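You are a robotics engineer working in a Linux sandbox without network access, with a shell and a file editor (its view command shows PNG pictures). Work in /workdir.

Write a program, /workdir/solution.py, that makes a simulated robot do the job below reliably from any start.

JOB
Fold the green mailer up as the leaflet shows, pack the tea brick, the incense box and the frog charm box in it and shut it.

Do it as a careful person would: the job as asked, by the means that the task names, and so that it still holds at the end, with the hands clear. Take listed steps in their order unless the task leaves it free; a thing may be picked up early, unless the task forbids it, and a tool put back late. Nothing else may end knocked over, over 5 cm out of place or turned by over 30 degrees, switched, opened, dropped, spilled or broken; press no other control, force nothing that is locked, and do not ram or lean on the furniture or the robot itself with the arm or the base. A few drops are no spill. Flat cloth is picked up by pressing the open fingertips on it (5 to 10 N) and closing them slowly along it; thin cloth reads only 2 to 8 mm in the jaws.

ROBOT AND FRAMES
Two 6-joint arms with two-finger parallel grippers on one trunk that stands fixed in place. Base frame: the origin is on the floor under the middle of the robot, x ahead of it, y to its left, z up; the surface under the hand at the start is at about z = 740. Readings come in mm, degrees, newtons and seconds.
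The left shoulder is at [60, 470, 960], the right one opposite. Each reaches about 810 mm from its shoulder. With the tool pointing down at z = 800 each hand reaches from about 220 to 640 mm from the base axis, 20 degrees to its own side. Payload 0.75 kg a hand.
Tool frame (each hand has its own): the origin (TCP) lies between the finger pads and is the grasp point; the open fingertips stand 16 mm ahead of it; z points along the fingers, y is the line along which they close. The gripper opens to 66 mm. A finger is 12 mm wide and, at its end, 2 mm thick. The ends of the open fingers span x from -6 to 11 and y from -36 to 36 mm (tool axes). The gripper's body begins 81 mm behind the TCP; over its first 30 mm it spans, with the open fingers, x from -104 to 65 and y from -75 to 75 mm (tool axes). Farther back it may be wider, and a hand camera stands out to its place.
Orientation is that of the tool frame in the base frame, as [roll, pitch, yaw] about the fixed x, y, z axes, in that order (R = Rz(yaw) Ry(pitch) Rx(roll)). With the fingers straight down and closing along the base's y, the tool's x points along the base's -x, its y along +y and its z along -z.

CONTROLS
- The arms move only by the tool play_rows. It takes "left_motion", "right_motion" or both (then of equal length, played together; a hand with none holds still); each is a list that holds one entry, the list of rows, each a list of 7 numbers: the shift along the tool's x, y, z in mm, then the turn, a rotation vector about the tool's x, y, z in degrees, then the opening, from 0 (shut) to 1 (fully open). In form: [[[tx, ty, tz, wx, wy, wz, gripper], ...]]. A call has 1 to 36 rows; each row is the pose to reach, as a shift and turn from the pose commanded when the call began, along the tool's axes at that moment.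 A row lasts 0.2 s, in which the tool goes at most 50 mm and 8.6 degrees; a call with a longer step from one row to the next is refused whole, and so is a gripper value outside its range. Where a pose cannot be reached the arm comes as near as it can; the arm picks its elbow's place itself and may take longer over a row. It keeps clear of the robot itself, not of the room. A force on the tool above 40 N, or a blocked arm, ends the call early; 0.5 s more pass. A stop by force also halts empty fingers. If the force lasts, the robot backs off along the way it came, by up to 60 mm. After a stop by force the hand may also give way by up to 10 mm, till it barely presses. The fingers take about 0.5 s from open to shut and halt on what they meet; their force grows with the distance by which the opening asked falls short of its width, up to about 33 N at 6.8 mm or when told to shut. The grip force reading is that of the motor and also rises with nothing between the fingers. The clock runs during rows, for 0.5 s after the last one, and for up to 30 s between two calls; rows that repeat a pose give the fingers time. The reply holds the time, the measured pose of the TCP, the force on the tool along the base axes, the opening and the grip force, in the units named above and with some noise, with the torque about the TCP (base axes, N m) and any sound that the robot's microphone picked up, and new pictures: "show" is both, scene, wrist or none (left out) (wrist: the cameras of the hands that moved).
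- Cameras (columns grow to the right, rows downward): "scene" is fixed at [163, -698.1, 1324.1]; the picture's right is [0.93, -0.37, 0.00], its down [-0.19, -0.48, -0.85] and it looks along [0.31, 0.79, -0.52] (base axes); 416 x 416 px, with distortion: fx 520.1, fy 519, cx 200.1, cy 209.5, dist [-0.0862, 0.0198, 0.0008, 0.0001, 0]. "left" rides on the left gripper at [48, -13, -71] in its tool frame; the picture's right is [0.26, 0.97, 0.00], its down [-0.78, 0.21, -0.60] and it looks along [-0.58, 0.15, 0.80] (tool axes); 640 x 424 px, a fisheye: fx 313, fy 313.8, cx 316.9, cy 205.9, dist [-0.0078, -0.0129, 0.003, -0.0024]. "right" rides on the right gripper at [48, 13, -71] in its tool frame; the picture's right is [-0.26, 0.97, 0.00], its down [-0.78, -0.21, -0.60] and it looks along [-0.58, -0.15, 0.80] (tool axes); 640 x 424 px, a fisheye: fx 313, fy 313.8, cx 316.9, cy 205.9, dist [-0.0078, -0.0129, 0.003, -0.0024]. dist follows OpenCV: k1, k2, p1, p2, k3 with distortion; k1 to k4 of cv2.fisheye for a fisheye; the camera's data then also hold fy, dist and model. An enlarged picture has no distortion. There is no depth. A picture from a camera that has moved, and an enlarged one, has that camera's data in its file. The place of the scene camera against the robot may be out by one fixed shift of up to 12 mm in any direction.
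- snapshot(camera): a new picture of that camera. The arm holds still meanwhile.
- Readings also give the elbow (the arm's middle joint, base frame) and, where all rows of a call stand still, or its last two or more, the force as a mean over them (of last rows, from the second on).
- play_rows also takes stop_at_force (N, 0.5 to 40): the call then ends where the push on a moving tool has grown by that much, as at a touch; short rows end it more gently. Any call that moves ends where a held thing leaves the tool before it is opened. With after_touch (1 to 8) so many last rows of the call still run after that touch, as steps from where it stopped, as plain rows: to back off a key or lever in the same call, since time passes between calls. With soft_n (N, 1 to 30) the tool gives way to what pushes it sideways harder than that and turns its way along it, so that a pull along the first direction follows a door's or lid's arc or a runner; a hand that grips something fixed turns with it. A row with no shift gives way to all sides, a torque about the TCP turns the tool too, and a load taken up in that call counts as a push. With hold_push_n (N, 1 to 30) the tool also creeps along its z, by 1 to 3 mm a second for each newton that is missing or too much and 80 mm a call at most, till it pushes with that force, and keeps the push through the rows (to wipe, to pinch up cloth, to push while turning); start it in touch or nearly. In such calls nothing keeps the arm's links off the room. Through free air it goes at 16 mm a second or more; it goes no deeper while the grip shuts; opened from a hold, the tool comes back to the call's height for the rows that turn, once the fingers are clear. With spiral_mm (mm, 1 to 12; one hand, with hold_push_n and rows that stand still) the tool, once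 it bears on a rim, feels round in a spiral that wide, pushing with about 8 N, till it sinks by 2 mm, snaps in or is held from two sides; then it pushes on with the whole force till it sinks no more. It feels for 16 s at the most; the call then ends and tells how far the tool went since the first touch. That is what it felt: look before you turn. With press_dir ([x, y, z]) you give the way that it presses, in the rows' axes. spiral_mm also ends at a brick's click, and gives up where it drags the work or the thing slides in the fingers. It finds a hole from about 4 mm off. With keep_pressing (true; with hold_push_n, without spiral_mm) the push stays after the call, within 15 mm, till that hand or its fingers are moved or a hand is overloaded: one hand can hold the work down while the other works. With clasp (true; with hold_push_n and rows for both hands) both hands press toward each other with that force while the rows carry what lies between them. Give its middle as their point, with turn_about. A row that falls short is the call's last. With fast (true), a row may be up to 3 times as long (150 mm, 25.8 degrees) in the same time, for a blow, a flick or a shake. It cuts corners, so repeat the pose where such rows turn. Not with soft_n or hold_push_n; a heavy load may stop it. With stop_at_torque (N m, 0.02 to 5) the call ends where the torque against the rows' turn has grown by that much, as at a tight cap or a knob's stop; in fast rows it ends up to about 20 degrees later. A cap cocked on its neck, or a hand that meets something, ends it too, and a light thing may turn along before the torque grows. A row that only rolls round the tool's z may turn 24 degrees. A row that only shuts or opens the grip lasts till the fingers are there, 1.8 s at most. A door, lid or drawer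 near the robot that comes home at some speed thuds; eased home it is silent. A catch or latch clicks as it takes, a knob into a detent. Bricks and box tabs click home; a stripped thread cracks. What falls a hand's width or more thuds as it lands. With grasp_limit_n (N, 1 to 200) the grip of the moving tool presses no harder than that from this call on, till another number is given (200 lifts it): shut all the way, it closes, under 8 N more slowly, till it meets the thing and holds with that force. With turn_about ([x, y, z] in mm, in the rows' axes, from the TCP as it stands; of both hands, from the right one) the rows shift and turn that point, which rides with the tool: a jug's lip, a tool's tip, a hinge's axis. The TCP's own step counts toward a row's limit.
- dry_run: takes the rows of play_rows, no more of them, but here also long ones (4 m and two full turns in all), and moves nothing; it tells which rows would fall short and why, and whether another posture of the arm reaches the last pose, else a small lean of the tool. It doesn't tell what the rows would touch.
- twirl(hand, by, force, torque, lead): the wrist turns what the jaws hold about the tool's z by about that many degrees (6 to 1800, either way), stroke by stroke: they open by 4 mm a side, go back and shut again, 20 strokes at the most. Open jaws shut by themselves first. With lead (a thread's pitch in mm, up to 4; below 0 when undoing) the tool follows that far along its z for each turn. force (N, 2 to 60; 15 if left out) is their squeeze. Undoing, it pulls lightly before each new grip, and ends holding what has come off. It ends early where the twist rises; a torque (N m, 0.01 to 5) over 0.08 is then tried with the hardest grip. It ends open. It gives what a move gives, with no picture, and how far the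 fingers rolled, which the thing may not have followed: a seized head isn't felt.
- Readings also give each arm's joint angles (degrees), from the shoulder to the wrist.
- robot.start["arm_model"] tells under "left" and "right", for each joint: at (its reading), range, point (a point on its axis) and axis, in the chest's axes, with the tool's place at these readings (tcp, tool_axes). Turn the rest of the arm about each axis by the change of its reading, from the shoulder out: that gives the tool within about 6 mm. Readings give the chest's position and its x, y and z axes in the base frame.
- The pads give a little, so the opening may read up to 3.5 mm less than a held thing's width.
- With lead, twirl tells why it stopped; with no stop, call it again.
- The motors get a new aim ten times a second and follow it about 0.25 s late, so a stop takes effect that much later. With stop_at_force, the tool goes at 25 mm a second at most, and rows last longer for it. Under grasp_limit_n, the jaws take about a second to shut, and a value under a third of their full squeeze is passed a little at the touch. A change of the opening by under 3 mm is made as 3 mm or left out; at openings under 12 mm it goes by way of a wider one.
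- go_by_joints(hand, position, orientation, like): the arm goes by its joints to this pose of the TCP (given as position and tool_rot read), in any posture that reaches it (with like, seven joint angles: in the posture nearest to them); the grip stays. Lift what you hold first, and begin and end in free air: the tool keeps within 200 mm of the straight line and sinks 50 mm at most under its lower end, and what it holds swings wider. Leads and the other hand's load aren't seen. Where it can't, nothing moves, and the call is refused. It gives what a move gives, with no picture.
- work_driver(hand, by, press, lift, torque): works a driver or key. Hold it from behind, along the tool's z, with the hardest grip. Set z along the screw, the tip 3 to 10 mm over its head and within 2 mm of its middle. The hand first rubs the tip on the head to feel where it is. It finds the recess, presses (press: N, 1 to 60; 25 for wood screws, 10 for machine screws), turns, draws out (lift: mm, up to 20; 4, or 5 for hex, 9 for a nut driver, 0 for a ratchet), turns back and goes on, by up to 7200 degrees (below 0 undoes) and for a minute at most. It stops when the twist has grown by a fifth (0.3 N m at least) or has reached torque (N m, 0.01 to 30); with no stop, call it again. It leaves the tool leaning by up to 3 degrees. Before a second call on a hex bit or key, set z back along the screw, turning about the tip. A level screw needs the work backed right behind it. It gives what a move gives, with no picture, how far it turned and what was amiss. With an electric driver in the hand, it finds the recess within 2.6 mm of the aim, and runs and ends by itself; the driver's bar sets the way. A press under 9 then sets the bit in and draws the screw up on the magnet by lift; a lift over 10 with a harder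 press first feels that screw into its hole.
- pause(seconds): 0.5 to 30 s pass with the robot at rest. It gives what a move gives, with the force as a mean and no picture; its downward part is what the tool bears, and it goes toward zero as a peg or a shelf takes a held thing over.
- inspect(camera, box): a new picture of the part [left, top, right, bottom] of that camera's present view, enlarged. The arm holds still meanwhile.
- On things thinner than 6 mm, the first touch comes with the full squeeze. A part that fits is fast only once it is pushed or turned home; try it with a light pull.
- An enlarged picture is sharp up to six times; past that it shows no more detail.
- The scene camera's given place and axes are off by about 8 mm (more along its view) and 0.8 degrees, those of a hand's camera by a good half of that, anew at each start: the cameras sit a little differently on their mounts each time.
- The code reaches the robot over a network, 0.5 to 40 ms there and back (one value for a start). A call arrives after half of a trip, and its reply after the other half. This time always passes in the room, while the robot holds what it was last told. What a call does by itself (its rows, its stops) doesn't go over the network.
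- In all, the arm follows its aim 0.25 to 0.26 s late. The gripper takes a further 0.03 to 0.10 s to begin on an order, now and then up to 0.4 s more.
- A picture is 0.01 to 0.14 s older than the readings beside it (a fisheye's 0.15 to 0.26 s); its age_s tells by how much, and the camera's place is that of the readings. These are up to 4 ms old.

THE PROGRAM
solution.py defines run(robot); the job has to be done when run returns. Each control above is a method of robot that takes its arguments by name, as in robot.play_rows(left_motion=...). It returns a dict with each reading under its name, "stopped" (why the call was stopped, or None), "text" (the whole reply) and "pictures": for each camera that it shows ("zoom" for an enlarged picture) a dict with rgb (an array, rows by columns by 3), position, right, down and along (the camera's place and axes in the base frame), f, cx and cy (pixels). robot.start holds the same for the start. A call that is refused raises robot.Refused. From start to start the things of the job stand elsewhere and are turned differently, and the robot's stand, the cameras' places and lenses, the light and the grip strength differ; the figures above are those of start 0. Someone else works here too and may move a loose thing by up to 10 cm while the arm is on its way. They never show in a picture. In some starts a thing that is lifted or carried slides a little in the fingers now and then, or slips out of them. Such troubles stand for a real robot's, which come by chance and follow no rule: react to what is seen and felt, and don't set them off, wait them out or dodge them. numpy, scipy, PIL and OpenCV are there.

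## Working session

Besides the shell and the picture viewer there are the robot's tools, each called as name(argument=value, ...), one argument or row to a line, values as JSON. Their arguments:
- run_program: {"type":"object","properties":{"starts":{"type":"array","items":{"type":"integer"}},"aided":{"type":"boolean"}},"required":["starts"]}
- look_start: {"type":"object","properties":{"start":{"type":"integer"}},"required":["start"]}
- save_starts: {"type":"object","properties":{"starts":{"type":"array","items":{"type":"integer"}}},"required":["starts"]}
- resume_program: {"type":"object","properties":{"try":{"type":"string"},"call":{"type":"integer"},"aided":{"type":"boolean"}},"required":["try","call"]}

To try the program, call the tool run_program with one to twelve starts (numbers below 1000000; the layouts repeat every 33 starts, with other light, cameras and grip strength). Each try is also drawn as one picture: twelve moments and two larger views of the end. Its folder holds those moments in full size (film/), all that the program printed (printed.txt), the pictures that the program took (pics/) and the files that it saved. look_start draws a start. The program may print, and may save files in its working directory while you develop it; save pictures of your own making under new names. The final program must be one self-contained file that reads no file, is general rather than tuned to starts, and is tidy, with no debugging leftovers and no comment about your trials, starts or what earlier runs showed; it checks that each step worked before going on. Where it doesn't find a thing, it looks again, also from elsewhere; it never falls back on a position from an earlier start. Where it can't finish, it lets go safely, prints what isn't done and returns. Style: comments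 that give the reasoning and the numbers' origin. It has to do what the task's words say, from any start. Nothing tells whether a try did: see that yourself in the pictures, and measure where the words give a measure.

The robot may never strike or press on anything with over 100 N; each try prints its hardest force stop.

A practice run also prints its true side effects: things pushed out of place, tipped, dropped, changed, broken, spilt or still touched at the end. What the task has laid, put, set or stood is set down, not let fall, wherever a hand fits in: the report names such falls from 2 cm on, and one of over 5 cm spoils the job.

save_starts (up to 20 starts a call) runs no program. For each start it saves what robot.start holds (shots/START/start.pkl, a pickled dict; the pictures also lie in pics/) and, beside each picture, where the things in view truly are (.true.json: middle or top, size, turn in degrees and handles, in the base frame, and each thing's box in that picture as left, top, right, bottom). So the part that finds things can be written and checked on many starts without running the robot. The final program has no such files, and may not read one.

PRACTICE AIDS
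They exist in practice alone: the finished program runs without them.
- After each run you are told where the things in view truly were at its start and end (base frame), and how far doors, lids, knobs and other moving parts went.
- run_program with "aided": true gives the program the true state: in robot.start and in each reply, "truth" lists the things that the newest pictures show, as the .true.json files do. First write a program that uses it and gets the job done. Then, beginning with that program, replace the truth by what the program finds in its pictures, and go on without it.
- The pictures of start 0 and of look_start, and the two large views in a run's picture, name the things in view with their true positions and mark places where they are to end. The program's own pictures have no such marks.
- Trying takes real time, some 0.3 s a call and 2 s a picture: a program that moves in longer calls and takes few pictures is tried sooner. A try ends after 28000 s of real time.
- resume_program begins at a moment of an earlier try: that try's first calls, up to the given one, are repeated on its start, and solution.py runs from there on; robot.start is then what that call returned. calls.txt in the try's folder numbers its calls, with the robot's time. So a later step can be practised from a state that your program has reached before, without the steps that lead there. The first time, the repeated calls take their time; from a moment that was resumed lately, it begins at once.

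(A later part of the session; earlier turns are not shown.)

run_program(
  starts=[34,36,39,40,42,44,46,48],
  aided=true,
)

```text
start 34: the program ran to its end; ended at 2002 s after 679 calls; force stops 0; side effects: none; picture: runs/104_start34/film.png
truly, at the start (base frame, mm): green mailer middle [355.0, 115.0, 741.0], turned -117.0 degrees; tea brick middle [559.0, 344.0, 748.0], turned 152.0 degrees; green mailer inside top [358.0, 113.0, 743.0], turned -117.0 degrees; incense box middle [499.0, -146.0, 748.0], turned -55.0 degrees; frog charm box middle [588.0, -175.0, 748.0], turned -116.0 degrees; green mailer right inner wall middle [267.0, -59.0, 741.0], turned to -0.0 degrees (shut 90.0, open 0.0); green mailer right wall top middle [284.0, -27.0, 741.0], turned to -0.0 degrees (shut 90.0, open 0.0); green mailer right back ear middle [380.0, -18.0, 741.0], turned to 0.0 degrees (shut 90.0, open 0.0); green mailer right outer wall middle [300.0, 6.0, 741.0], turned to -0.0 degrees (shut 90.0, open 0.0); green mailer front wall middle [280.0, 153.0, 741.0], turned to 0.0 degrees (shut 90.0, open 0.0); green mailer right lid wing middle [457.0, -50.0, 741.0], turned to 0.0 degrees (shut 90.0, open 0.0); green mailer left front ear middle [329.0, 248.0, 741.0], turned to -0.0 degrees (shut 90.0, open 0.0); green mailer left outer wall middle [410.0, 224.0, 741.0], turned to -0.0 degrees (shut 90.0, open 0.0); green mailer right front ear middle [233.0, 56.0, 741.0], turned to -0.0 degrees (shut 90.0, open 0.0); green mailer back wall middle [430.0, 77.0, 741.0], turned to -0.0 degrees (shut 90.0, open 0.0); green mailer left wall top middle [426.0, 257.0, 741.0], turned to -0.0 degrees (shut 90.0, open 0.0)
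truly, at the end (base frame, mm): green mailer right wall top middle [492.0, -197.0, 809.0], turned to 84.6 degrees (shut 90.0, open 0.0); green mailer right lid wing middle [507.0, -201.0, 794.0], turned to 103.9 degrees (shut 90.0, open 0.0); green mailer right outer wall middle [490.0, -196.0, 775.0], turned to 88.9 degrees (shut 90.0, open 0.0); green mailer lid middle [570.0, -234.0, 817.0], turned to 78.8 degrees (shut 90.0, open 0.0); green mailer back wall middle [550.0, -278.0, 775.0], turned to 90.8 degrees (shut 90.0, open 0.0); small yellow cup middle [360.0, -400.0, 759.0], turned -90.0 degrees; green mailer tuck flap middle [590.0, -190.0, 796.0], turned to 99.4 degrees (shut 90.0, open 0.0); small teal cup middle [450.0, -400.0, 759.0], turned -90.0 degrees; green mailer front wall middle [591.0, -186.0, 775.0], turned to 90.0 degrees (shut 90.0, open 0.0); small white cup middle [540.0, -400.0, 759.0], turned -90.0 degrees; green mailer left wall top middle [648.0, -267.0, 808.0], turned to 93.8 degrees (shut 90.0, open 0.0); stepped side middle [475.0, -490.0, 811.0], turned -90.0 degrees; green mailer left outer wall middle [652.0, -269.0, 775.0], turned to 89.6 degrees (shut 90.0, open 0.0); board rest middle [475.0, -525.0, 749.0], turned -90.0 degrees; stepped side middle [475.0, -560.0, 811.0], turned -90.0 degrees; white mug lid middle [345.0, 590.0, 755.0], turned -90.0 degrees
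truly, parts that move: green mailer right inner wall turns from 90 (shut) to 0 (open) degrees: -0 at the start, -0 to 112.1 on the way, 77.4 at the end; green mailer right wall top turns from 90 (shut) to 0 (open) degrees: -0 at the start, -0.2 to 101.1 on the way, 84.6 at the end; green mailer right back ear turns from 90 (shut) to 0 (open) degrees: 0 at the start, -35.4 to 166.3 on the way, 89.4 at the end; green mailer right outer wall turns from 90 (shut) to 0 (open) degrees: -0 at the start, -0 to 90.4 on the way, 88.9 at the end; green mailer front wall turns from 90 (shut) to 0 (open) degrees: 0 at the start, 0 to 149.6 on the way, 90 at the end; green mailer right lid wing turns from 90 (shut) to 0 (open) degrees: 0 at the start, 0 to 169.6 on the way, 103.9 at the end; green mailer left front ear turns from 90 (shut) to 0 (open) degrees: -0 at the start, -29.8 to 171.7 on the way, 89.4 at the end; green mailer left outer wall turns from 90 (shut) to 0 (open) degrees: -0 at the start, -0.1 to 90.4 on the way, 89.6 at the end
FAIL 679 Trouble('shutting the lid')

start 36: the program ran to its end; ended at 1932 s after 691 calls; force stops 0; side effects: none; picture: runs/104_start36/film.png
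truly, at the start (base frame, mm): green mailer middle [342.0, 55.0, 741.0], turned -109.0 degrees; tea brick middle [579.0, 199.0, 748.0], turned -59.0 degrees; green mailer inside top [346.0, 54.0, 743.0], turned -109.0 degrees; incense box middle [560.0, -176.0, 748.0], turned -109.0 degrees; frog charm box middle [450.0, -203.0, 748.0], turned 82.0 degrees; green mailer left outer wall middle [382.0, 171.0, 741.0], turned to -0.0 degrees (shut 90.0, open 0.0); green mailer left wall top middle [394.0, 205.0, 741.0], turned to -0.0 degrees (shut 90.0, open 0.0); green mailer left back ear middle [455.0, 129.0, 741.0], turned to 0.0 degrees (shut 90.0, open 0.0); green mailer left inner wall middle [406.0, 239.0, 741.0], turned to -0.0 degrees (shut 90.0, open 0.0); green mailer left front ear middle [299.0, 184.0, 741.0], turned to -0.0 degrees (shut 90.0, open 0.0); green mailer back wall middle [421.0, 28.0, 741.0], turned to -0.0 degrees (shut 90.0, open 0.0); green mailer left lid wing middle [532.0, 96.0, 741.0], turned to 0.0 degrees (shut 90.0, open 0.0); green mailer front wall middle [263.0, 83.0, 741.0], turned to 0.0 degrees (shut 90.0, open 0.0); green mailer lid middle [499.0, 0.0, 741.0], turned to -0.0 degrees (shut 90.0, open 0.0); green mailer right back ear middle [384.0, -73.0, 741.0], turned to 0.0 degrees (shut 90.0, open 0.0); green mailer right outer wall middle [301.0, -60.0, 741.0], turned to -0.0 degrees (shut 90.0, open 0.0)
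truly, at the end (base frame, mm): green mailer middle [409.0, 9.0, 741.0], turned -88.0 degrees; tea brick middle [384.0, 276.0, 748.0], turned 5.0 degrees; green mailer inside top [413.0, 9.0, 743.0], turned -88.0 degrees; incense box middle [546.0, -288.0, 748.0], turned 180.0 degrees; frog charm box middle [295.0, -268.0, 748.0], turned 90.0 degrees; green mailer left lid wing middle [456.0, 112.0, 857.0], turned to 0.1 degrees (shut 90.0, open 0.0); green mailer right lid wing middle [464.0, -91.0, 857.0], turned to 1.3 degrees (shut 90.0, open 0.0); green mailer left wall top middle [405.0, 94.0, 808.0], turned to 94.7 degrees (shut 90.0, open 0.0); green mailer right wall top middle [412.0, -77.0, 809.0], turned to 87.2 degrees (shut 90.0, open 0.0); green mailer tuck flap middle [457.0, 11.0, 936.0], turned to 5.0 degrees (shut 90.0, open 0.0); green mailer left outer wall middle [405.0, 97.0, 775.0], turned to 89.6 degrees (shut 90.0, open 0.0); green mailer left inner wall middle [406.0, 90.0, 775.0], turned to 84.7 degrees (shut 90.0, open 0.0); green mailer right front ear middle [385.0, -78.0, 773.0], turned to 89.4 degrees (shut 90.0, open 0.0); green mailer right outer wall middle [413.0, -80.0, 775.0], turned to 89.6 degrees (shut 90.0, open 0.0); green mailer right inner wall middle [412.0, -73.0, 776.0], turned to 92.1 degrees (shut 90.0, open 0.0); green mailer lid middle [460.0, 11.0, 857.0], turned to 0.7 degrees (shut 90.0, open 0.0)
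truly, parts that move: green mailer left outer wall turns from 90 (shut) to 0 (open) degrees: -0 at the start, -0 to 90.4 on the way, 89.6 at the end; green mailer left wall top turns from 90 (shut) to 0 (open) degrees: -0 at the start, -0.2 to 114.1 on the way, 94.7 at the end; green mailer left back ear turns from 90 (shut) to 0 (open) degrees: 0 at the start, -27.7 to 172 on the way, 89.4 at the end; green mailer left inner wall turns from 90 (shut) to 0 (open) degrees: -0 at the start, -0 to 113.3 on the way, 84.7 at the end; green mailer left front ear turns from 90 (shut) to 0 (open) degrees: -0 at the start, -26.2 to 171.9 on the way, 89.4 at the end; green mailer back wall turns from 90 (shut) to 0 (open) degrees: -0 at the start, -0 to 148.5 on the way, 89.4 at the end; green mailer left lid wing turns from 90 (shut) to 0 (open) degrees: 0 at the start, 0 to 0.1 on the way, 0.1 at the end; green mailer front wall turns from 90 (shut) to 0 (open) degrees: 0 at the start, 0 to 148.2 on the way, 90.6 at the end
FAIL 691 Trouble('packing the tea brick')

start 39: the program ran to its end; ended at 1777 s after 646 calls; force stops 1, the hardest at 40 N; side effects: none; picture: runs/104_start39/film.png
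truly, at the start (base frame, mm): green mailer middle [260.0, 7.0, 741.0], turned -93.0 degrees; tea brick middle [424.0, 247.0, 748.0], turned -97.0 degrees; green mailer inside top [264.0, 6.0, 743.0], turned -93.0 degrees; incense box middle [340.0, -283.0, 748.0], turned -109.0 degrees; frog charm box middle [465.0, -219.0, 748.0], turned 24.0 degrees; green mailer left lid wing middle [431.0, 98.0, 741.0], turned to 0.0 degrees (shut 90.0, open 0.0); green mailer left back ear middle [348.0, 108.0, 741.0], turned to 0.0 degrees (shut 90.0, open 0.0); green mailer lid middle [426.0, -4.0, 741.0], turned to -0.0 degrees (shut 90.0, open 0.0); green mailer right lid wing middle [419.0, -105.0, 741.0], turned to 0.0 degrees (shut 90.0, open 0.0); green mailer back wall middle [344.0, 1.0, 741.0], turned to -0.0 degrees (shut 90.0, open 0.0); green mailer left outer wall middle [267.0, 128.0, 741.0], turned to -0.0 degrees (shut 90.0, open 0.0); green mailer right back ear middle [336.0, -105.0, 741.0], turned to 0.0 degrees (shut 90.0, open 0.0); green mailer left wall top middle [269.0, 165.0, 741.0], turned to -0.0 degrees (shut 90.0, open 0.0); green mailer left inner wall middle [271.0, 201.0, 741.0], turned to -0.0 degrees (shut 90.0, open 0.0); green mailer right inner wall middle [248.0, -188.0, 741.0], turned to -0.0 degrees (shut 90.0, open 0.0); green mailer tuck flap middle [504.0, -8.0, 741.0], turned to -0.0 degrees (shut 90.0, open 0.0)
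truly, at the end (base frame, mm): green mailer middle [410.0, 1.0, 741.0], turned -91.0 degrees; tea brick middle [399.0, 270.0, 748.0], turned -2.0 degrees; green mailer inside top [414.0, 1.0, 743.0], turned -91.0 degrees; incense box middle [298.0, -289.0, 748.0], turned -91.0 degrees; frog charm box middle [499.0, -290.0, 748.0], turned 1.0 degrees; green mailer right lid wing middle [460.0, -101.0, 857.0], turned to 0.2 degrees (shut 90.0, open 0.0); green mailer left lid wing middle [463.0, 102.0, 857.0], turned to 0.1 degrees (shut 90.0, open 0.0); green mailer right wall top middle [409.0, -84.0, 809.0], turned to 88.3 degrees (shut 90.0, open 0.0); green mailer left wall top middle [411.0, 86.0, 809.0], turned to 88.7 degrees (shut 90.0, open 0.0); green mailer tuck flap middle [458.0, 0.0, 936.0], turned to 5.8 degrees (shut 90.0, open 0.0); green mailer right outer wall middle [409.0, -88.0, 775.0], turned to 89.6 degrees (shut 90.0, open 0.0); green mailer left front ear middle [383.0, 86.0, 774.0], turned to 89.4 degrees (shut 90.0, open 0.0); green mailer left outer wall middle [411.0, 89.0, 775.0], turned to 89.6 degrees (shut 90.0, open 0.0); green mailer right inner wall middle [409.0, -80.0, 776.0], turned to 91.0 degrees (shut 90.0, open 0.0); green mailer left inner wall middle [411.0, 82.0, 776.0], turned to 90.7 degrees (shut 90.0, open 0.0); green mailer right back ear middle [437.0, -85.0, 774.0], turned to 89.4 degrees (shut 90.0, open 0.0)
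truly, parts that move: green mailer left lid wing turns from 90 (shut) to 0 (open) degrees: 0 at the start, 0 to 0.1 on the way, 0.1 at the end; green mailer left back ear turns from 90 (shut) to 0 (open) degrees: 0 at the start, -29 to 168.7 on the way, 89.4 at the end; green mailer lid turns from 90 (shut) to 0 (open) degrees: -0 at the start, -0 to 7.7 on the way, 0.3 at the end; green mailer right lid wing turns from 90 (shut) to 0 (open) degrees: 0 at the start, 0 to 8.2 on the way, 0.2 at the end; green mailer back wall turns from 90 (shut) to 0 (open) degrees: -0 at the start, -0 to 149.1 on the way, 89.4 at the end; green mailer left outer wall turns from 90 (shut) to 0 (open) degrees: -0 at the start, -0.6 to 90.5 on the way, 89.6 at the end; green mailer right back ear turns from 90 (shut) to 0 (open) degrees: 0 at the start, -29 to 167.6 on the way, 89.4 at the end; green mailer left wall top turns from 90 (shut) to 0 (open) degrees: -0 at the start, -0.2 to 88.9 on the way, 88.7 at the end
FAIL 646 Trouble('packing the tea brick')

start 40: the program ran to its end; ended at 2025 s after 695 calls; force stops 0; side effects: none; picture: runs/104_start40/film.png
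truly, at the start (base frame, mm): green mailer middle [317.0, 63.0, 741.0], turned -125.0 degrees; tea brick middle [414.0, 347.0, 748.0], turned -149.0 degrees; green mailer inside top [320.0, 61.0, 743.0], turned -125.0 degrees; incense box middle [614.0, -191.0, 748.0], turned 3.0 degrees; frog charm box middle [319.0, -303.0, 748.0], turned 161.0 degrees; green mailer left outer wall middle [387.0, 163.0, 741.0], turned to -0.0 degrees (shut 90.0, open 0.0); green mailer left wall top middle [408.0, 193.0, 741.0], turned to -0.0 degrees (shut 90.0, open 0.0); green mailer left inner wall middle [429.0, 222.0, 741.0], turned to -0.0 degrees (shut 90.0, open 0.0); green mailer left front ear middle [311.0, 198.0, 741.0], turned to -0.0 degrees (shut 90.0, open 0.0); green mailer right back ear middle [323.0, -72.0, 741.0], turned to 0.0 degrees (shut 90.0, open 0.0); green mailer right lid wing middle [394.0, -116.0, 741.0], turned to 0.0 degrees (shut 90.0, open 0.0); green mailer left back ear middle [446.0, 103.0, 741.0], turned to 0.0 degrees (shut 90.0, open 0.0); green mailer right wall top middle [226.0, -67.0, 741.0], turned to -0.0 degrees (shut 90.0, open 0.0); green mailer right inner wall middle [205.0, -97.0, 741.0], turned to -0.0 degrees (shut 90.0, open 0.0); green mailer front wall middle [248.0, 111.0, 741.0], turned to 0.0 degrees (shut 90.0, open 0.0); green mailer right outer wall middle [247.0, -37.0, 741.0], turned to -0.0 degrees (shut 90.0, open 0.0)
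truly, at the end (base frame, mm): green mailer right wall top middle [413.0, -94.0, 808.0], turned to 94.7 degrees (shut 90.0, open 0.0); green mailer left wall top middle [414.0, 76.0, 808.0], turned to 92.7 degrees (shut 90.0, open 0.0); green mailer right outer wall middle [413.0, -98.0, 775.0], turned to 89.6 degrees (shut 90.0, open 0.0); green mailer left outer wall middle [414.0, 79.0, 775.0], turned to 89.6 degrees (shut 90.0, open 0.0); green mailer right lid wing middle [415.0, -84.0, 782.0], turned to 94.3 degrees (shut 90.0, open 0.0); green mailer right inner wall middle [413.0, -91.0, 775.0], turned to 84.7 degrees (shut 90.0, open 0.0); green mailer left lid wing middle [416.0, 67.0, 782.0], turned to 91.1 degrees (shut 90.0, open 0.0); green mailer left inner wall middle [414.0, 72.0, 776.0], turned to 86.7 degrees (shut 90.0, open 0.0); green mailer lid middle [414.0, -9.0, 806.0], turned to 91.4 degrees (shut 90.0, open 0.0); green mailer front wall middle [362.0, -9.0, 775.0], turned to 89.2 degrees (shut 90.0, open 0.0); green mailer tuck flap middle [365.0, -9.0, 774.0], turned to 88.2 degrees (shut 90.0, open 0.0); green mailer back wall middle [463.0, -10.0, 775.0], turned to 91.1 degrees (shut 90.0, open 0.0); small yellow cup middle [360.0, -450.0, 759.0], turned -90.0 degrees; small teal cup middle [450.0, -450.0, 759.0], turned -90.0 degrees; small white cup middle [540.0, -450.0, 759.0], turned -90.0 degrees; white mug lid middle [345.0, 540.0, 755.0], turned -90.0 degrees
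truly, parts that move: green mailer left outer wall turns from 90 (shut) to 0 (open) degrees: -0 at the start, -0 to 90.4 on the way, 89.6 at the end; green mailer left wall top turns from 90 (shut) to 0 (open) degrees: -0 at the start, -0.7 to 112 on the way, 92.7 at the end; green mailer left inner wall turns from 90 (shut) to 0 (open) degrees: -0 at the start, -0 to 111.5 on the way, 86.7 at the end; green mailer left front ear turns from 90 (shut) to 0 (open) degrees: -0 at the start, -26.4 to 172 on the way, 89.4 at the end; green mailer right back ear turns from 90 (shut) to 0 (open) degrees: 0 at the start, -31.7 to 164.8 on the way, 89.5 at the end; green mailer right lid wing turns from 90 (shut) to 0 (open) degrees: 0 at the start, 0 to 169.2 on the way, 94.3 at the end; green mailer left back ear turns from 90 (shut) to 0 (open) degrees: 0 at the start, -31.7 to 170.2 on the way, 89.5 at the end; green mailer right wall top turns from 90 (shut) to 0 (open) degrees: -0 at the start, -0.9 to 113 on the way, 94.7 at the end
END 695 2025.3

start 42: the program ran to its end; ended at 1802 s after 644 calls; force stops 0; side effects: none; picture: runs/104_start42/film.png
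truly, at the start (base frame, mm): green mailer middle [341.0, -35.0, 741.0], turned -89.0 degrees; tea brick middle [485.0, 315.0, 748.0], turned 140.0 degrees; green mailer inside top [345.0, -35.0, 743.0], turned -89.0 degrees; incense box middle [612.0, -179.0, 748.0], turned 156.0 degrees; frog charm box middle [458.0, -210.0, 748.0], turned -148.0 degrees; green mailer left outer wall middle [338.0, 87.0, 741.0], turned to -0.0 degrees (shut 90.0, open 0.0); green mailer left wall top middle [337.0, 124.0, 741.0], turned to -0.0 degrees (shut 90.0, open 0.0); green mailer left inner wall middle [336.0, 160.0, 741.0], turned to -0.0 degrees (shut 90.0, open 0.0); green mailer right inner wall middle [346.0, -230.0, 741.0], turned to -0.0 degrees (shut 90.0, open 0.0); green mailer right wall top middle [345.0, -194.0, 741.0], turned to -0.0 degrees (shut 90.0, open 0.0); green mailer left back ear middle [421.0, 74.0, 741.0], turned to 0.0 degrees (shut 90.0, open 0.0); green mailer left front ear middle [256.0, 70.0, 741.0], turned to -0.0 degrees (shut 90.0, open 0.0); green mailer right outer wall middle [344.0, -157.0, 741.0], turned to -0.0 degrees (shut 90.0, open 0.0); green mailer right back ear middle [426.0, -140.0, 741.0], turned to 0.0 degrees (shut 90.0, open 0.0); green mailer right front ear middle [261.0, -144.0, 741.0], turned to -0.0 degrees (shut 90.0, open 0.0); green mailer back wall middle [425.0, -33.0, 741.0], turned to -0.0 degrees (shut 90.0, open 0.0)
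truly, at the end (base frame, mm): green mailer middle [406.0, 4.0, 741.0], turned -90.0 degrees; tea brick middle [410.0, -38.0, 751.0], turned 1.0 degrees; green mailer inside top [410.0, 4.0, 743.0], turned -90.0 degrees; incense box middle [393.0, -267.0, 748.0], turned -179.0 degrees; frog charm box middle [515.0, -261.0, 748.0], turned -135.0 degrees; green mailer left lid wing middle [456.0, 105.0, 857.0], turned to 0.1 degrees (shut 90.0, open 0.0); green mailer right lid wing middle [457.0, -98.0, 857.0], turned to 1.3 degrees (shut 90.0, open 0.0); green mailer left wall top middle [405.0, 89.0, 808.0], turned to 91.2 degrees (shut 90.0, open 0.0); green mailer right wall top middle [407.0, -82.0, 809.0], turned to 88.2 degrees (shut 90.0, open 0.0); green mailer tuck flap middle [454.0, 4.0, 936.0], turned to 6.5 degrees (shut 90.0, open 0.0); green mailer left outer wall middle [405.0, 92.0, 775.0], turned to 89.6 degrees (shut 90.0, open 0.0); green mailer left inner wall middle [405.0, 85.0, 776.0], turned to 88.2 degrees (shut 90.0, open 0.0); green mailer right outer wall middle [407.0, -85.0, 775.0], turned to 89.6 degrees (shut 90.0, open 0.0); green mailer right inner wall middle [407.0, -78.0, 776.0], turned to 91.2 degrees (shut 90.0, open 0.0); green mailer left back ear middle [434.0, 89.0, 774.0], turned to 89.4 degrees (shut 90.0, open 0.0); green mailer right back ear middle [435.0, -81.0, 774.0], turned to 89.4 degrees (shut 90.0, open 0.0)
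truly, parts that move: green mailer left outer wall turns from 90 (shut) to 0 (open) degrees: -0 at the start, -0 to 90.4 on the way, 89.6 at the end; green mailer left wall top turns from 90 (shut) to 0 (open) degrees: -0 at the start, -0.4 to 103.5 on the way, 91.2 at the end; green mailer left inner wall turns from 90 (shut) to 0 (open) degrees: -0 at the start, -0 to 112.2 on the way, 88.2 at the end; green mailer right inner wall turns from 90 (shut) to 0 (open) degrees: -0 at the start, -0 to 112.3 on the way, 91.2 at the end; green mailer right wall top turns from 90 (shut) to 0 (open) degrees: -0 at the start, -0.4 to 105.8 on the way, 88.2 at the end; green mailer left back ear turns from 90 (shut) to 0 (open) degrees: 0 at the start, -29.4 to 170.2 on the way, 89.4 at the end; green mailer left front ear turns from 90 (shut) to 0 (open) degrees: -0 at the start, -25.5 to 171.8 on the way, 89.4 at the end; green mailer right outer wall turns from 90 (shut) to 0 (open) degrees: -0 at the start, -0.1 to 90.4 on the way, 89.6 at the end
FAIL 644 Trouble('packing the incense box')

start 44: the program ran to its end; ended at 1844 s after 656 calls; force stops 0; side effects: none; picture: runs/104_start44/film.png
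truly, at the start (base frame, mm): green mailer middle [301.0, -23.0, 741.0], turned -68.0 degrees; tea brick middle [598.0, 186.0, 748.0], turned -117.0 degrees; green mailer inside top [305.0, -22.0, 743.0], turned -68.0 degrees; incense box middle [498.0, -149.0, 748.0], turned 130.0 degrees; frog charm box middle [533.0, -333.0, 748.0], turned -91.0 degrees; green mailer left back ear middle [338.0, 107.0, 741.0], turned to 0.0 degrees (shut 90.0, open 0.0); green mailer left outer wall middle [256.0, 90.0, 741.0], turned to -0.0 degrees (shut 90.0, open 0.0); green mailer left lid wing middle [417.0, 133.0, 741.0], turned to 0.0 degrees (shut 90.0, open 0.0); green mailer left wall top middle [242.0, 125.0, 741.0], turned to -0.0 degrees (shut 90.0, open 0.0); green mailer back wall middle [379.0, 8.0, 741.0], turned to -0.0 degrees (shut 90.0, open 0.0); green mailer left inner wall middle [229.0, 158.0, 741.0], turned to -0.0 degrees (shut 90.0, open 0.0); green mailer right outer wall middle [346.0, -136.0, 741.0], turned to -0.0 degrees (shut 90.0, open 0.0); green mailer right wall top middle [360.0, -171.0, 741.0], turned to -0.0 degrees (shut 90.0, open 0.0); green mailer right front ear middle [264.0, -153.0, 741.0], turned to -0.0 degrees (shut 90.0, open 0.0); green mailer lid middle [456.0, 39.0, 741.0], turned to -0.0 degrees (shut 90.0, open 0.0); green mailer right inner wall middle [373.0, -204.0, 741.0], turned to -0.0 degrees (shut 90.0, open 0.0)
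truly, at the end (base frame, mm): green mailer middle [398.0, -3.0, 741.0], turned -87.0 degrees; tea brick middle [406.0, -44.0, 751.0], turned -178.0 degrees; green mailer inside top [402.0, -3.0, 743.0], turned -87.0 degrees; incense box middle [397.0, -273.0, 748.0], turned -176.0 degrees; frog charm box middle [533.0, -333.0, 748.0], turned -91.0 degrees; green mailer left lid wing middle [445.0, 101.0, 857.0], turned to 0.0 degrees (shut 90.0, open 0.0); green mailer right lid wing middle [454.0, -102.0, 857.0], turned to 1.3 degrees (shut 90.0, open 0.0); green mailer right wall top middle [402.0, -88.0, 808.0], turned to 94.3 degrees (shut 90.0, open 0.0); green mailer left wall top middle [394.0, 82.0, 808.0], turned to 92.6 degrees (shut 90.0, open 0.0); green mailer tuck flap middle [447.0, -1.0, 936.0], turned to 5.6 degrees (shut 90.0, open 0.0); green mailer right outer wall middle [402.0, -91.0, 775.0], turned to 89.6 degrees (shut 90.0, open 0.0); green mailer right inner wall middle [402.0, -84.0, 775.0], turned to 85.1 degrees (shut 90.0, open 0.0); green mailer left outer wall middle [394.0, 85.0, 775.0], turned to 89.6 degrees (shut 90.0, open 0.0); green mailer left inner wall middle [394.0, 78.0, 776.0], turned to 86.8 degrees (shut 90.0, open 0.0); green mailer right back ear middle [431.0, -87.0, 774.0], turned to 89.4 degrees (shut 90.0, open 0.0); green mailer lid middle [449.0, -1.0, 857.0], turned to 0.1 degrees (shut 90.0, open 0.0)
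truly, parts that move: green mailer left back ear turns from 90 (shut) to 0 (open) degrees: 0 at the start, -29.7 to 170.4 on the way, 89.4 at the end; green mailer left outer wall turns from 90 (shut) to 0 (open) degrees: -0 at the start, -0 to 90.4 on the way, 89.6 at the end; green mailer left lid wing turns from 90 (shut) to 0 (open) degrees: 0 at the start, 0 to 0.1 on the way, 0 at the end; green mailer left wall top turns from 90 (shut) to 0 (open) degrees: -0 at the start, -0.2 to 99.1 on the way, 92.6 at the end; green mailer back wall turns from 90 (shut) to 0 (open) degrees: -0 at the start, -0 to 149.4 on the way, 89.4 at the end; green mailer left inner wall turns from 90 (shut) to 0 (open) degrees: -0 at the start, -0 to 111 on the way, 86.8 at the end; green mailer right outer wall turns from 90 (shut) to 0 (open) degrees: -0 at the start, -0 to 90.4 on the way, 89.6 at the end; green mailer right wall top turns from 90 (shut) to 0 (open) degrees: -0 at the start, -0.2 to 98.8 on the way, 94.3 at the end
FAIL 656 Trouble('packing the incense box')

start 46: the program ran to its end; ended at 1868 s after 643 calls; force stops 0; side effects: post box right roll is still touched; picture: runs/104_start46/film.png
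truly, at the start (base frame, mm): green mailer middle [338.0, 37.0, 741.0], turned -81.0 degrees; tea brick middle [495.0, 279.0, 748.0], turned -47.0 degrees; green mailer inside top [342.0, 38.0, 743.0], turned -81.0 degrees; incense box middle [460.0, -281.0, 748.0], turned 114.0 degrees; frog charm box middle [507.0, -137.0, 748.0], turned 34.0 degrees; green mailer right wall top middle [364.0, -120.0, 741.0], turned to -0.0 degrees (shut 90.0, open 0.0); green mailer right outer wall middle [358.0, -84.0, 741.0], turned to -0.0 degrees (shut 90.0, open 0.0); green mailer right inner wall middle [370.0, -155.0, 741.0], turned to -0.0 degrees (shut 90.0, open 0.0); green mailer right front ear middle [274.0, -82.0, 741.0], turned to -0.0 degrees (shut 90.0, open 0.0); green mailer right back ear middle [437.0, -55.0, 741.0], turned to 0.0 degrees (shut 90.0, open 0.0); green mailer left outer wall middle [318.0, 157.0, 741.0], turned to -0.0 degrees (shut 90.0, open 0.0); green mailer front wall middle [256.0, 23.0, 741.0], turned to 0.0 degrees (shut 90.0, open 0.0); green mailer left back ear middle [402.0, 156.0, 741.0], turned to 0.0 degrees (shut 90.0, open 0.0); green mailer left wall top middle [312.0, 194.0, 741.0], turned to -0.0 degrees (shut 90.0, open 0.0); green mailer left front ear middle [239.0, 129.0, 741.0], turned to -0.0 degrees (shut 90.0, open 0.0); green mailer left inner wall middle [306.0, 229.0, 741.0], turned to -0.0 degrees (shut 90.0, open 0.0)
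truly, at the end (base frame, mm): green mailer middle [275.0, -171.0, 865.0], turned -88.0 degrees; tea brick middle [291.0, -192.0, 876.0], turned 157.0 degrees; green mailer inside top [279.0, -172.0, 864.0], turned -88.0 degrees; incense box middle [290.0, -118.0, 833.0], turned 157.0 degrees; frog charm box middle [293.0, -154.0, 851.0], turned -23.0 degrees; green mailer right lid wing middle [378.0, -203.0, 958.0], turned to 93.8 degrees (shut 90.0, open 0.0); green mailer right wall top middle [323.0, -221.0, 949.0], turned to 73.6 degrees (shut 90.0, open 0.0); green mailer right inner wall middle [302.0, -229.0, 927.0], turned to 105.5 degrees (shut 90.0, open 0.0); green mailer right outer wall middle [300.0, -236.0, 929.0], turned to 89.8 degrees (shut 90.0, open 0.0); green mailer lid middle [393.0, -145.0, 906.0], turned to -1.7 degrees (shut 90.0, open 0.0); green mailer tuck flap middle [422.0, -114.0, 962.0], turned to 56.9 degrees (shut 90.0, open 0.0); green mailer back wall middle [336.0, -175.0, 856.0], turned to 89.0 degrees (shut 90.0, open 0.0); green mailer front wall middle [261.0, -143.0, 916.0], turned to 90.4 degrees (shut 90.0, open 0.0); green mailer left lid wing middle [374.0, -71.0, 885.0], turned to 93.8 degrees (shut 90.0, open 0.0); green mailer left wall top middle [318.0, -72.0, 866.0], turned to 89.3 degrees (shut 90.0, open 0.0); green mailer left inner wall middle [296.0, -87.0, 848.0], turned to 90.1 degrees (shut 90.0, open 0.0)
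truly, parts that move: green mailer right wall top turns from 90 (shut) to 0 (open) degrees: -0 at the start, -0.2 to 110 on the way, 73.6 at the end; green mailer right outer wall turns from 90 (shut) to 0 (open) degrees: -0 at the start, -0.1 to 90.4 on the way, 89.8 at the end; green mailer right inner wall turns from 90 (shut) to 0 (open) degrees: -0 at the start, -0 to 114.2 on the way, 105.5 at the end; green mailer right front ear turns from 90 (shut) to 0 (open) degrees: -0 at the start, -26 to 171.9 on the way, 89.5 at the end; green mailer right back ear turns from 90 (shut) to 0 (open) degrees: 0 at the start, -32.9 to 169.8 on the way, 89.5 at the end; green mailer left outer wall turns from 90 (shut) to 0 (open) degrees: -0 at the start, -0 to 90.4 on the way, 89.6 at the end; green mailer front wall turns from 90 (shut) to 0 (open) degrees: 0 at the start, 0 to 148.1 on the way, 90.4 at the end; green mailer left back ear turns from 90 (shut) to 0 (open) degrees: 0 at the start, -32.9 to 172 on the way, 89.5 at the end
FAIL 643 Trouble('shutting the lid')

start 48: the program ran to its end; ended at 1894 s after 675 calls; force stops 0; side effects: none; picture: runs/104_start48/film.png
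truly, at the start (base frame, mm): green mailer middle [300.0, 86.0, 741.0], turned -83.0 degrees; tea brick middle [506.0, 316.0, 748.0], turned 121.0 degrees; green mailer inside top [304.0, 87.0, 743.0], turned -83.0 degrees; incense box middle [563.0, -66.0, 748.0], turned -23.0 degrees; frog charm box middle [420.0, -176.0, 748.0], turned 163.0 degrees; green mailer right inner wall middle [323.0, -107.0, 741.0], turned to -0.0 degrees (shut 90.0, open 0.0); green mailer right wall top middle [319.0, -71.0, 741.0], turned to -0.0 degrees (shut 90.0, open 0.0); green mailer right outer wall middle [315.0, -35.0, 741.0], turned to -0.0 degrees (shut 90.0, open 0.0); green mailer right back ear middle [395.0, -10.0, 741.0], turned to 0.0 degrees (shut 90.0, open 0.0); green mailer right front ear middle [231.0, -30.0, 741.0], turned to -0.0 degrees (shut 90.0, open 0.0); green mailer left back ear middle [369.0, 203.0, 741.0], turned to 0.0 degrees (shut 90.0, open 0.0); green mailer left wall top middle [281.0, 244.0, 741.0], turned to -0.0 degrees (shut 90.0, open 0.0); green mailer left outer wall middle [285.0, 208.0, 741.0], turned to -0.0 degrees (shut 90.0, open 0.0); green mailer left inner wall middle [276.0, 280.0, 741.0], turned to -0.0 degrees (shut 90.0, open 0.0); green mailer right lid wing middle [477.0, 6.0, 741.0], turned to 0.0 degrees (shut 90.0, open 0.0); green mailer left lid wing middle [452.0, 207.0, 741.0], turned to 0.0 degrees (shut 90.0, open 0.0)
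truly, at the end (base frame, mm): green mailer middle [390.0, -2.0, 741.0], turned -90.0 degrees; tea brick middle [391.0, -41.0, 751.0], turned 1.0 degrees; green mailer inside top [394.0, -2.0, 743.0], turned -90.0 degrees; incense box middle [374.0, -271.0, 748.0], turned 0.0 degrees; frog charm box middle [503.0, -262.0, 748.0], turned -134.0 degrees; green mailer left lid wing middle [441.0, 100.0, 857.0], turned to 0.0 degrees (shut 90.0, open 0.0); green mailer right lid wing middle [441.0, -103.0, 857.0], turned to 1.3 degrees (shut 90.0, open 0.0); green mailer left wall top middle [390.0, 84.0, 808.0], turned to 92.4 degrees (shut 90.0, open 0.0); green mailer right wall top middle [390.0, -87.0, 809.0], turned to 86.2 degrees (shut 90.0, open 0.0); green mailer tuck flap middle [438.0, -2.0, 936.0], turned to 6.7 degrees (shut 90.0, open 0.0); green mailer left outer wall middle [390.0, 87.0, 775.0], turned to 89.6 degrees (shut 90.0, open 0.0); green mailer left front ear middle [362.0, 83.0, 773.0], turned to 89.4 degrees (shut 90.0, open 0.0); green mailer left inner wall middle [390.0, 80.0, 776.0], turned to 87.0 degrees (shut 90.0, open 0.0); green mailer left back ear middle [419.0, 83.0, 774.0], turned to 89.4 degrees (shut 90.0, open 0.0); green mailer right outer wall middle [390.0, -90.0, 775.0], turned to 89.6 degrees (shut 90.0, open 0.0); green mailer right inner wall middle [390.0, -83.0, 776.0], turned to 93.2 degrees (shut 90.0, open 0.0)
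truly, parts that move: green mailer right inner wall turns from 90 (shut) to 0 (open) degrees: -0 at the start, -0 to 110.6 on the way, 93.2 at the end; green mailer right wall top turns from 90 (shut) to 0 (open) degrees: -0 at the start, -0.7 to 99.4 on the way, 86.2 at the end; green mailer right outer wall turns from 90 (shut) to 0 (open) degrees: -0 at the start, -0.1 to 90.4 on the way, 89.6 at the end; green mailer right back ear turns from 90 (shut) to 0 (open) degrees: 0 at the start, -30.7 to 167 on the way, 89.4 at the end; green mailer right front ear turns from 90 (shut) to 0 (open) degrees: -0 at the start, -29.5 to 172 on the way, 89.4 at the end; green mailer left back ear turns from 90 (shut) to 0 (open) degrees: 0 at the start, -30.7 to 172 on the way, 89.4 at the end; green mailer left wall top turns from 90 (shut) to 0 (open) degrees: -0 at the start, -0.9 to 106.3 on the way, 92.4 at the end; green mailer left outer wall turns from 90 (shut) to 0 (open) degrees: -0 at the start, -0 to 90.4 on the way, 89.6 at the end
FAIL 675 Trouble('packing the incense box')
```

```bash
cd /workdir; ls; ls runs | tail -12; wc -l src/*.py; ls runs/104_start36
```

```text
__pycache__
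dev
pics
runs
shots
solution.py
src
start0
tmp
103_start27
103_start29
103_start4
103_start5
104_start34
104_start36
104_start39
104_start40
104_start42
104_start44
104_start46
104_start48
    73 src/a_math.py
   168 src/b_arm.py
   163 src/c_card.py
   351 src/d_see.py
    54 src/dry.py
   296 src/e_move.py
    40 src/f_job.py
   484 src/g_fold.py
    82 src/h_shut.py
   177 src/i_pack.py
   155 src/j_plan.py
    65 src/k_look.py
     5 src/t1.py
     5 src/t2.py
     5 src/t3.py
    90 src/z_dev.py
  2213 total
calls.txt
film
film.png
log.pkl
marks.txt
pics
printed.txt
solution.py
state_back.pkl
state_cal.pkl
state_ears.pkl
state_fold_ears.pkl
state_front1.pkl
state_make_room.pkl
state_make_sides.pkl
state_raise_walls.pkl
state_side-1.pkl
state_side1.pkl
state_square.pkl
trace.txt
```

```bash
cd /workdir; for s in 36 39; do echo == $s; grep -v 'choose\|press \[' runs/104_start$s/trace.txt | tail -25 | cut -c1-220; done
```

```text
== 36
625      carry tea brick left 21.7
629 item tea w 0.89 ok 378 274 0 d -1.8 -0.3 -2
631 item tea w 0.91 ok 378 274 0 d -2.3 -0.3 -2
633    gripped at -12 269 6 miss 0.6 -0.6 0.6 F 1 -0 0 gap 45.6 | m 409.0 8.7 2.5 tea -16 267 9 -1/0 inc 124 -302 8 -2/0 fro -126 -271 8 88/0
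634    carried at -12 271 28 miss -1.4 0.9 -0.6 F -1 -1 -0 gap 45.6 | m 409.0 8.7 2.5 tea -17 269 31 2/0 inc 124 -302 8 -2/0 fro -126 -271 8 88/0
635 look 1 0 mis 0 d 0.5 -1.3 0.2
635 TROUBLE Trouble('the left hand cannot reach [-6. 46. 94.]') ['<lambda>:1973', 'put_in:1825', 'go:928', 'track:866']
646 look 2 0 mis 0 d 0.9 -0.6 0.2
648 item tea w 0.81 ok 378 275 0 d -0.8 0.2 -4
651 item inc w 0.91 ok 542 -290 180 d 1.2 0.6 -0
657 item fro w 0.73 ok 292 -270 90 d 2.1 -1.3 0
658 # packing the tea brick 1 stage 0 [2] m 406 7 2 
658      carry tea brick left 21.8
662 item tea w 0.88 ok 378 274 0 d -1.3 -0.3 -4
664 item tea w 0.90 ok 378 274 0 d -1.3 -0.3 -4
666    gripped at -13 268 6 miss -0.4 -0.9 0.7 F -1 0 -0 gap 46.0 | m 409.0 8.7 2.5 tea -15 266 9 1/0 inc 124 -302 8 -2/0 fro -126 -271 8 88/0
667    carried at -12 271 28 miss -1.0 0.9 -0.7 F -2 3 -1 gap 46.0 | m 409.0 8.7 2.5 tea -14 269 31 3/0 inc 124 -302 8 -2/0 fro -126 -271 8 88/0
668 look 1 0 mis 0 d 0.6 -1.1 0.2
668 TROUBLE Trouble('the left hand cannot reach [-6. 46. 94.]') ['<lambda>:1973', 'put_in:1825', 'go:928', 'track:866']
679 look 2 0 mis 0 d 0.8 -0.6 0.2
681 item tea w 0.80 ok 380 274 6 d -1.3 -0.3 1
684 item inc w 0.90 ok 542 -290 180 d 1.2 0.6 -0
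690 item fro w 0.75 ok 292 -270 90 d 2.6 -0.8 0
691 # packing the tea brick 1 stage 0 [3] m 406 7 2 
691 TROUBLE Trouble('packing the tea brick') ['trial:2149', 'pack:1973', 'achieve:1869']
== 39
592      carry tea brick left 21.6
596 item tea w 0.91 ok 389 270 0 d -2.0 1.8 0
598 item tea w 0.95 ok 389 271 0 d -2.0 2.3 0
600    gripped at -13 272 6 miss 0.4 0.2 1.3 F 1 0 -0 gap 45.5 | m 410.0 1.0 -0.7 tea -15 271 9 1/0 inc -108 -291 8 90/0 fro 93 -290 8 2/0
601    carried at -12 271 28 miss -0.6 0.7 -0.8 F 2 -0 -2 gap 45.5 | m 410.0 1.0 -0.7 tea -13 270 31 -0/0 inc -108 -291 8 90/0 fro 93 -290 8 2/0
602 look 1 0 mis 0 d 0.9 1.9 0.3
602 TROUBLE Trouble('the left hand cannot reach [-7. 61. 93.]') ['<lambda>:1973', 'put_in:1825', 'go:928', 'track:866']
613 look 2 0 mis 0 d 1.1 1.3 0.4
615 item tea w 0.81 ok 392 269 0 d -1.4 1.4 1
618 item inc w 0.71 ok 291 -291 270 d 3.7 -0.3 1
618 item fro w 0.76 ok 490 -291 0 d 1.7 2.0 -0
619 # packing the tea brick 1 stage 0 [2] m 402 -0 -1 
619      carry tea brick left 21.6
623 item tea w 0.91 ok 392 270 0 d -1.4 2.4 1
625 item tea w 0.94 ok 392 270 0 d -1.4 1.9 1
627    gripped at -9 268 6 miss 0.0 -0.6 0.8 F -1 -1 1 gap 45.5 | m 410.0 1.0 -0.7 tea -12 267 9 -0/0 inc -108 -291 8 90/0 fro 93 -290 8 2/0
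628    carried at -11 270 28 miss 0.3 -0.1 -1.4 F 1 -0 -2 gap 45.5 | m 410.0 1.0 -0.7 tea -14 269 30 -1/0 inc -108 -291 8 90/0 fro 93 -290 8 2/0
629 look 1 0 mis 0 d 0.9 2.0 0.3
629 TROUBLE Trouble('the left hand cannot reach [-7. 61. 93.]') ['<lambda>:1973', 'put_in:1825', 'go:928', 'track:866']
640 look 2 0 mis 0 d 0.9 1.4 0.4
642 item tea w 0.81 ok 390 269 0 d -1.4 1.4 2
645 item inc w 0.75 ok 291 -290 268 d 3.7 0.2 -0
645 item fro w 0.76 ok 490 -290 -0 d 1.7 2.5 -1
646 # packing the tea brick 1 stage 0 [3] m 402 -0 -1 
646 TROUBLE Trouble('packing the tea brick') ['trial:2149', 'pack:1973', 'achieve:1869']
```

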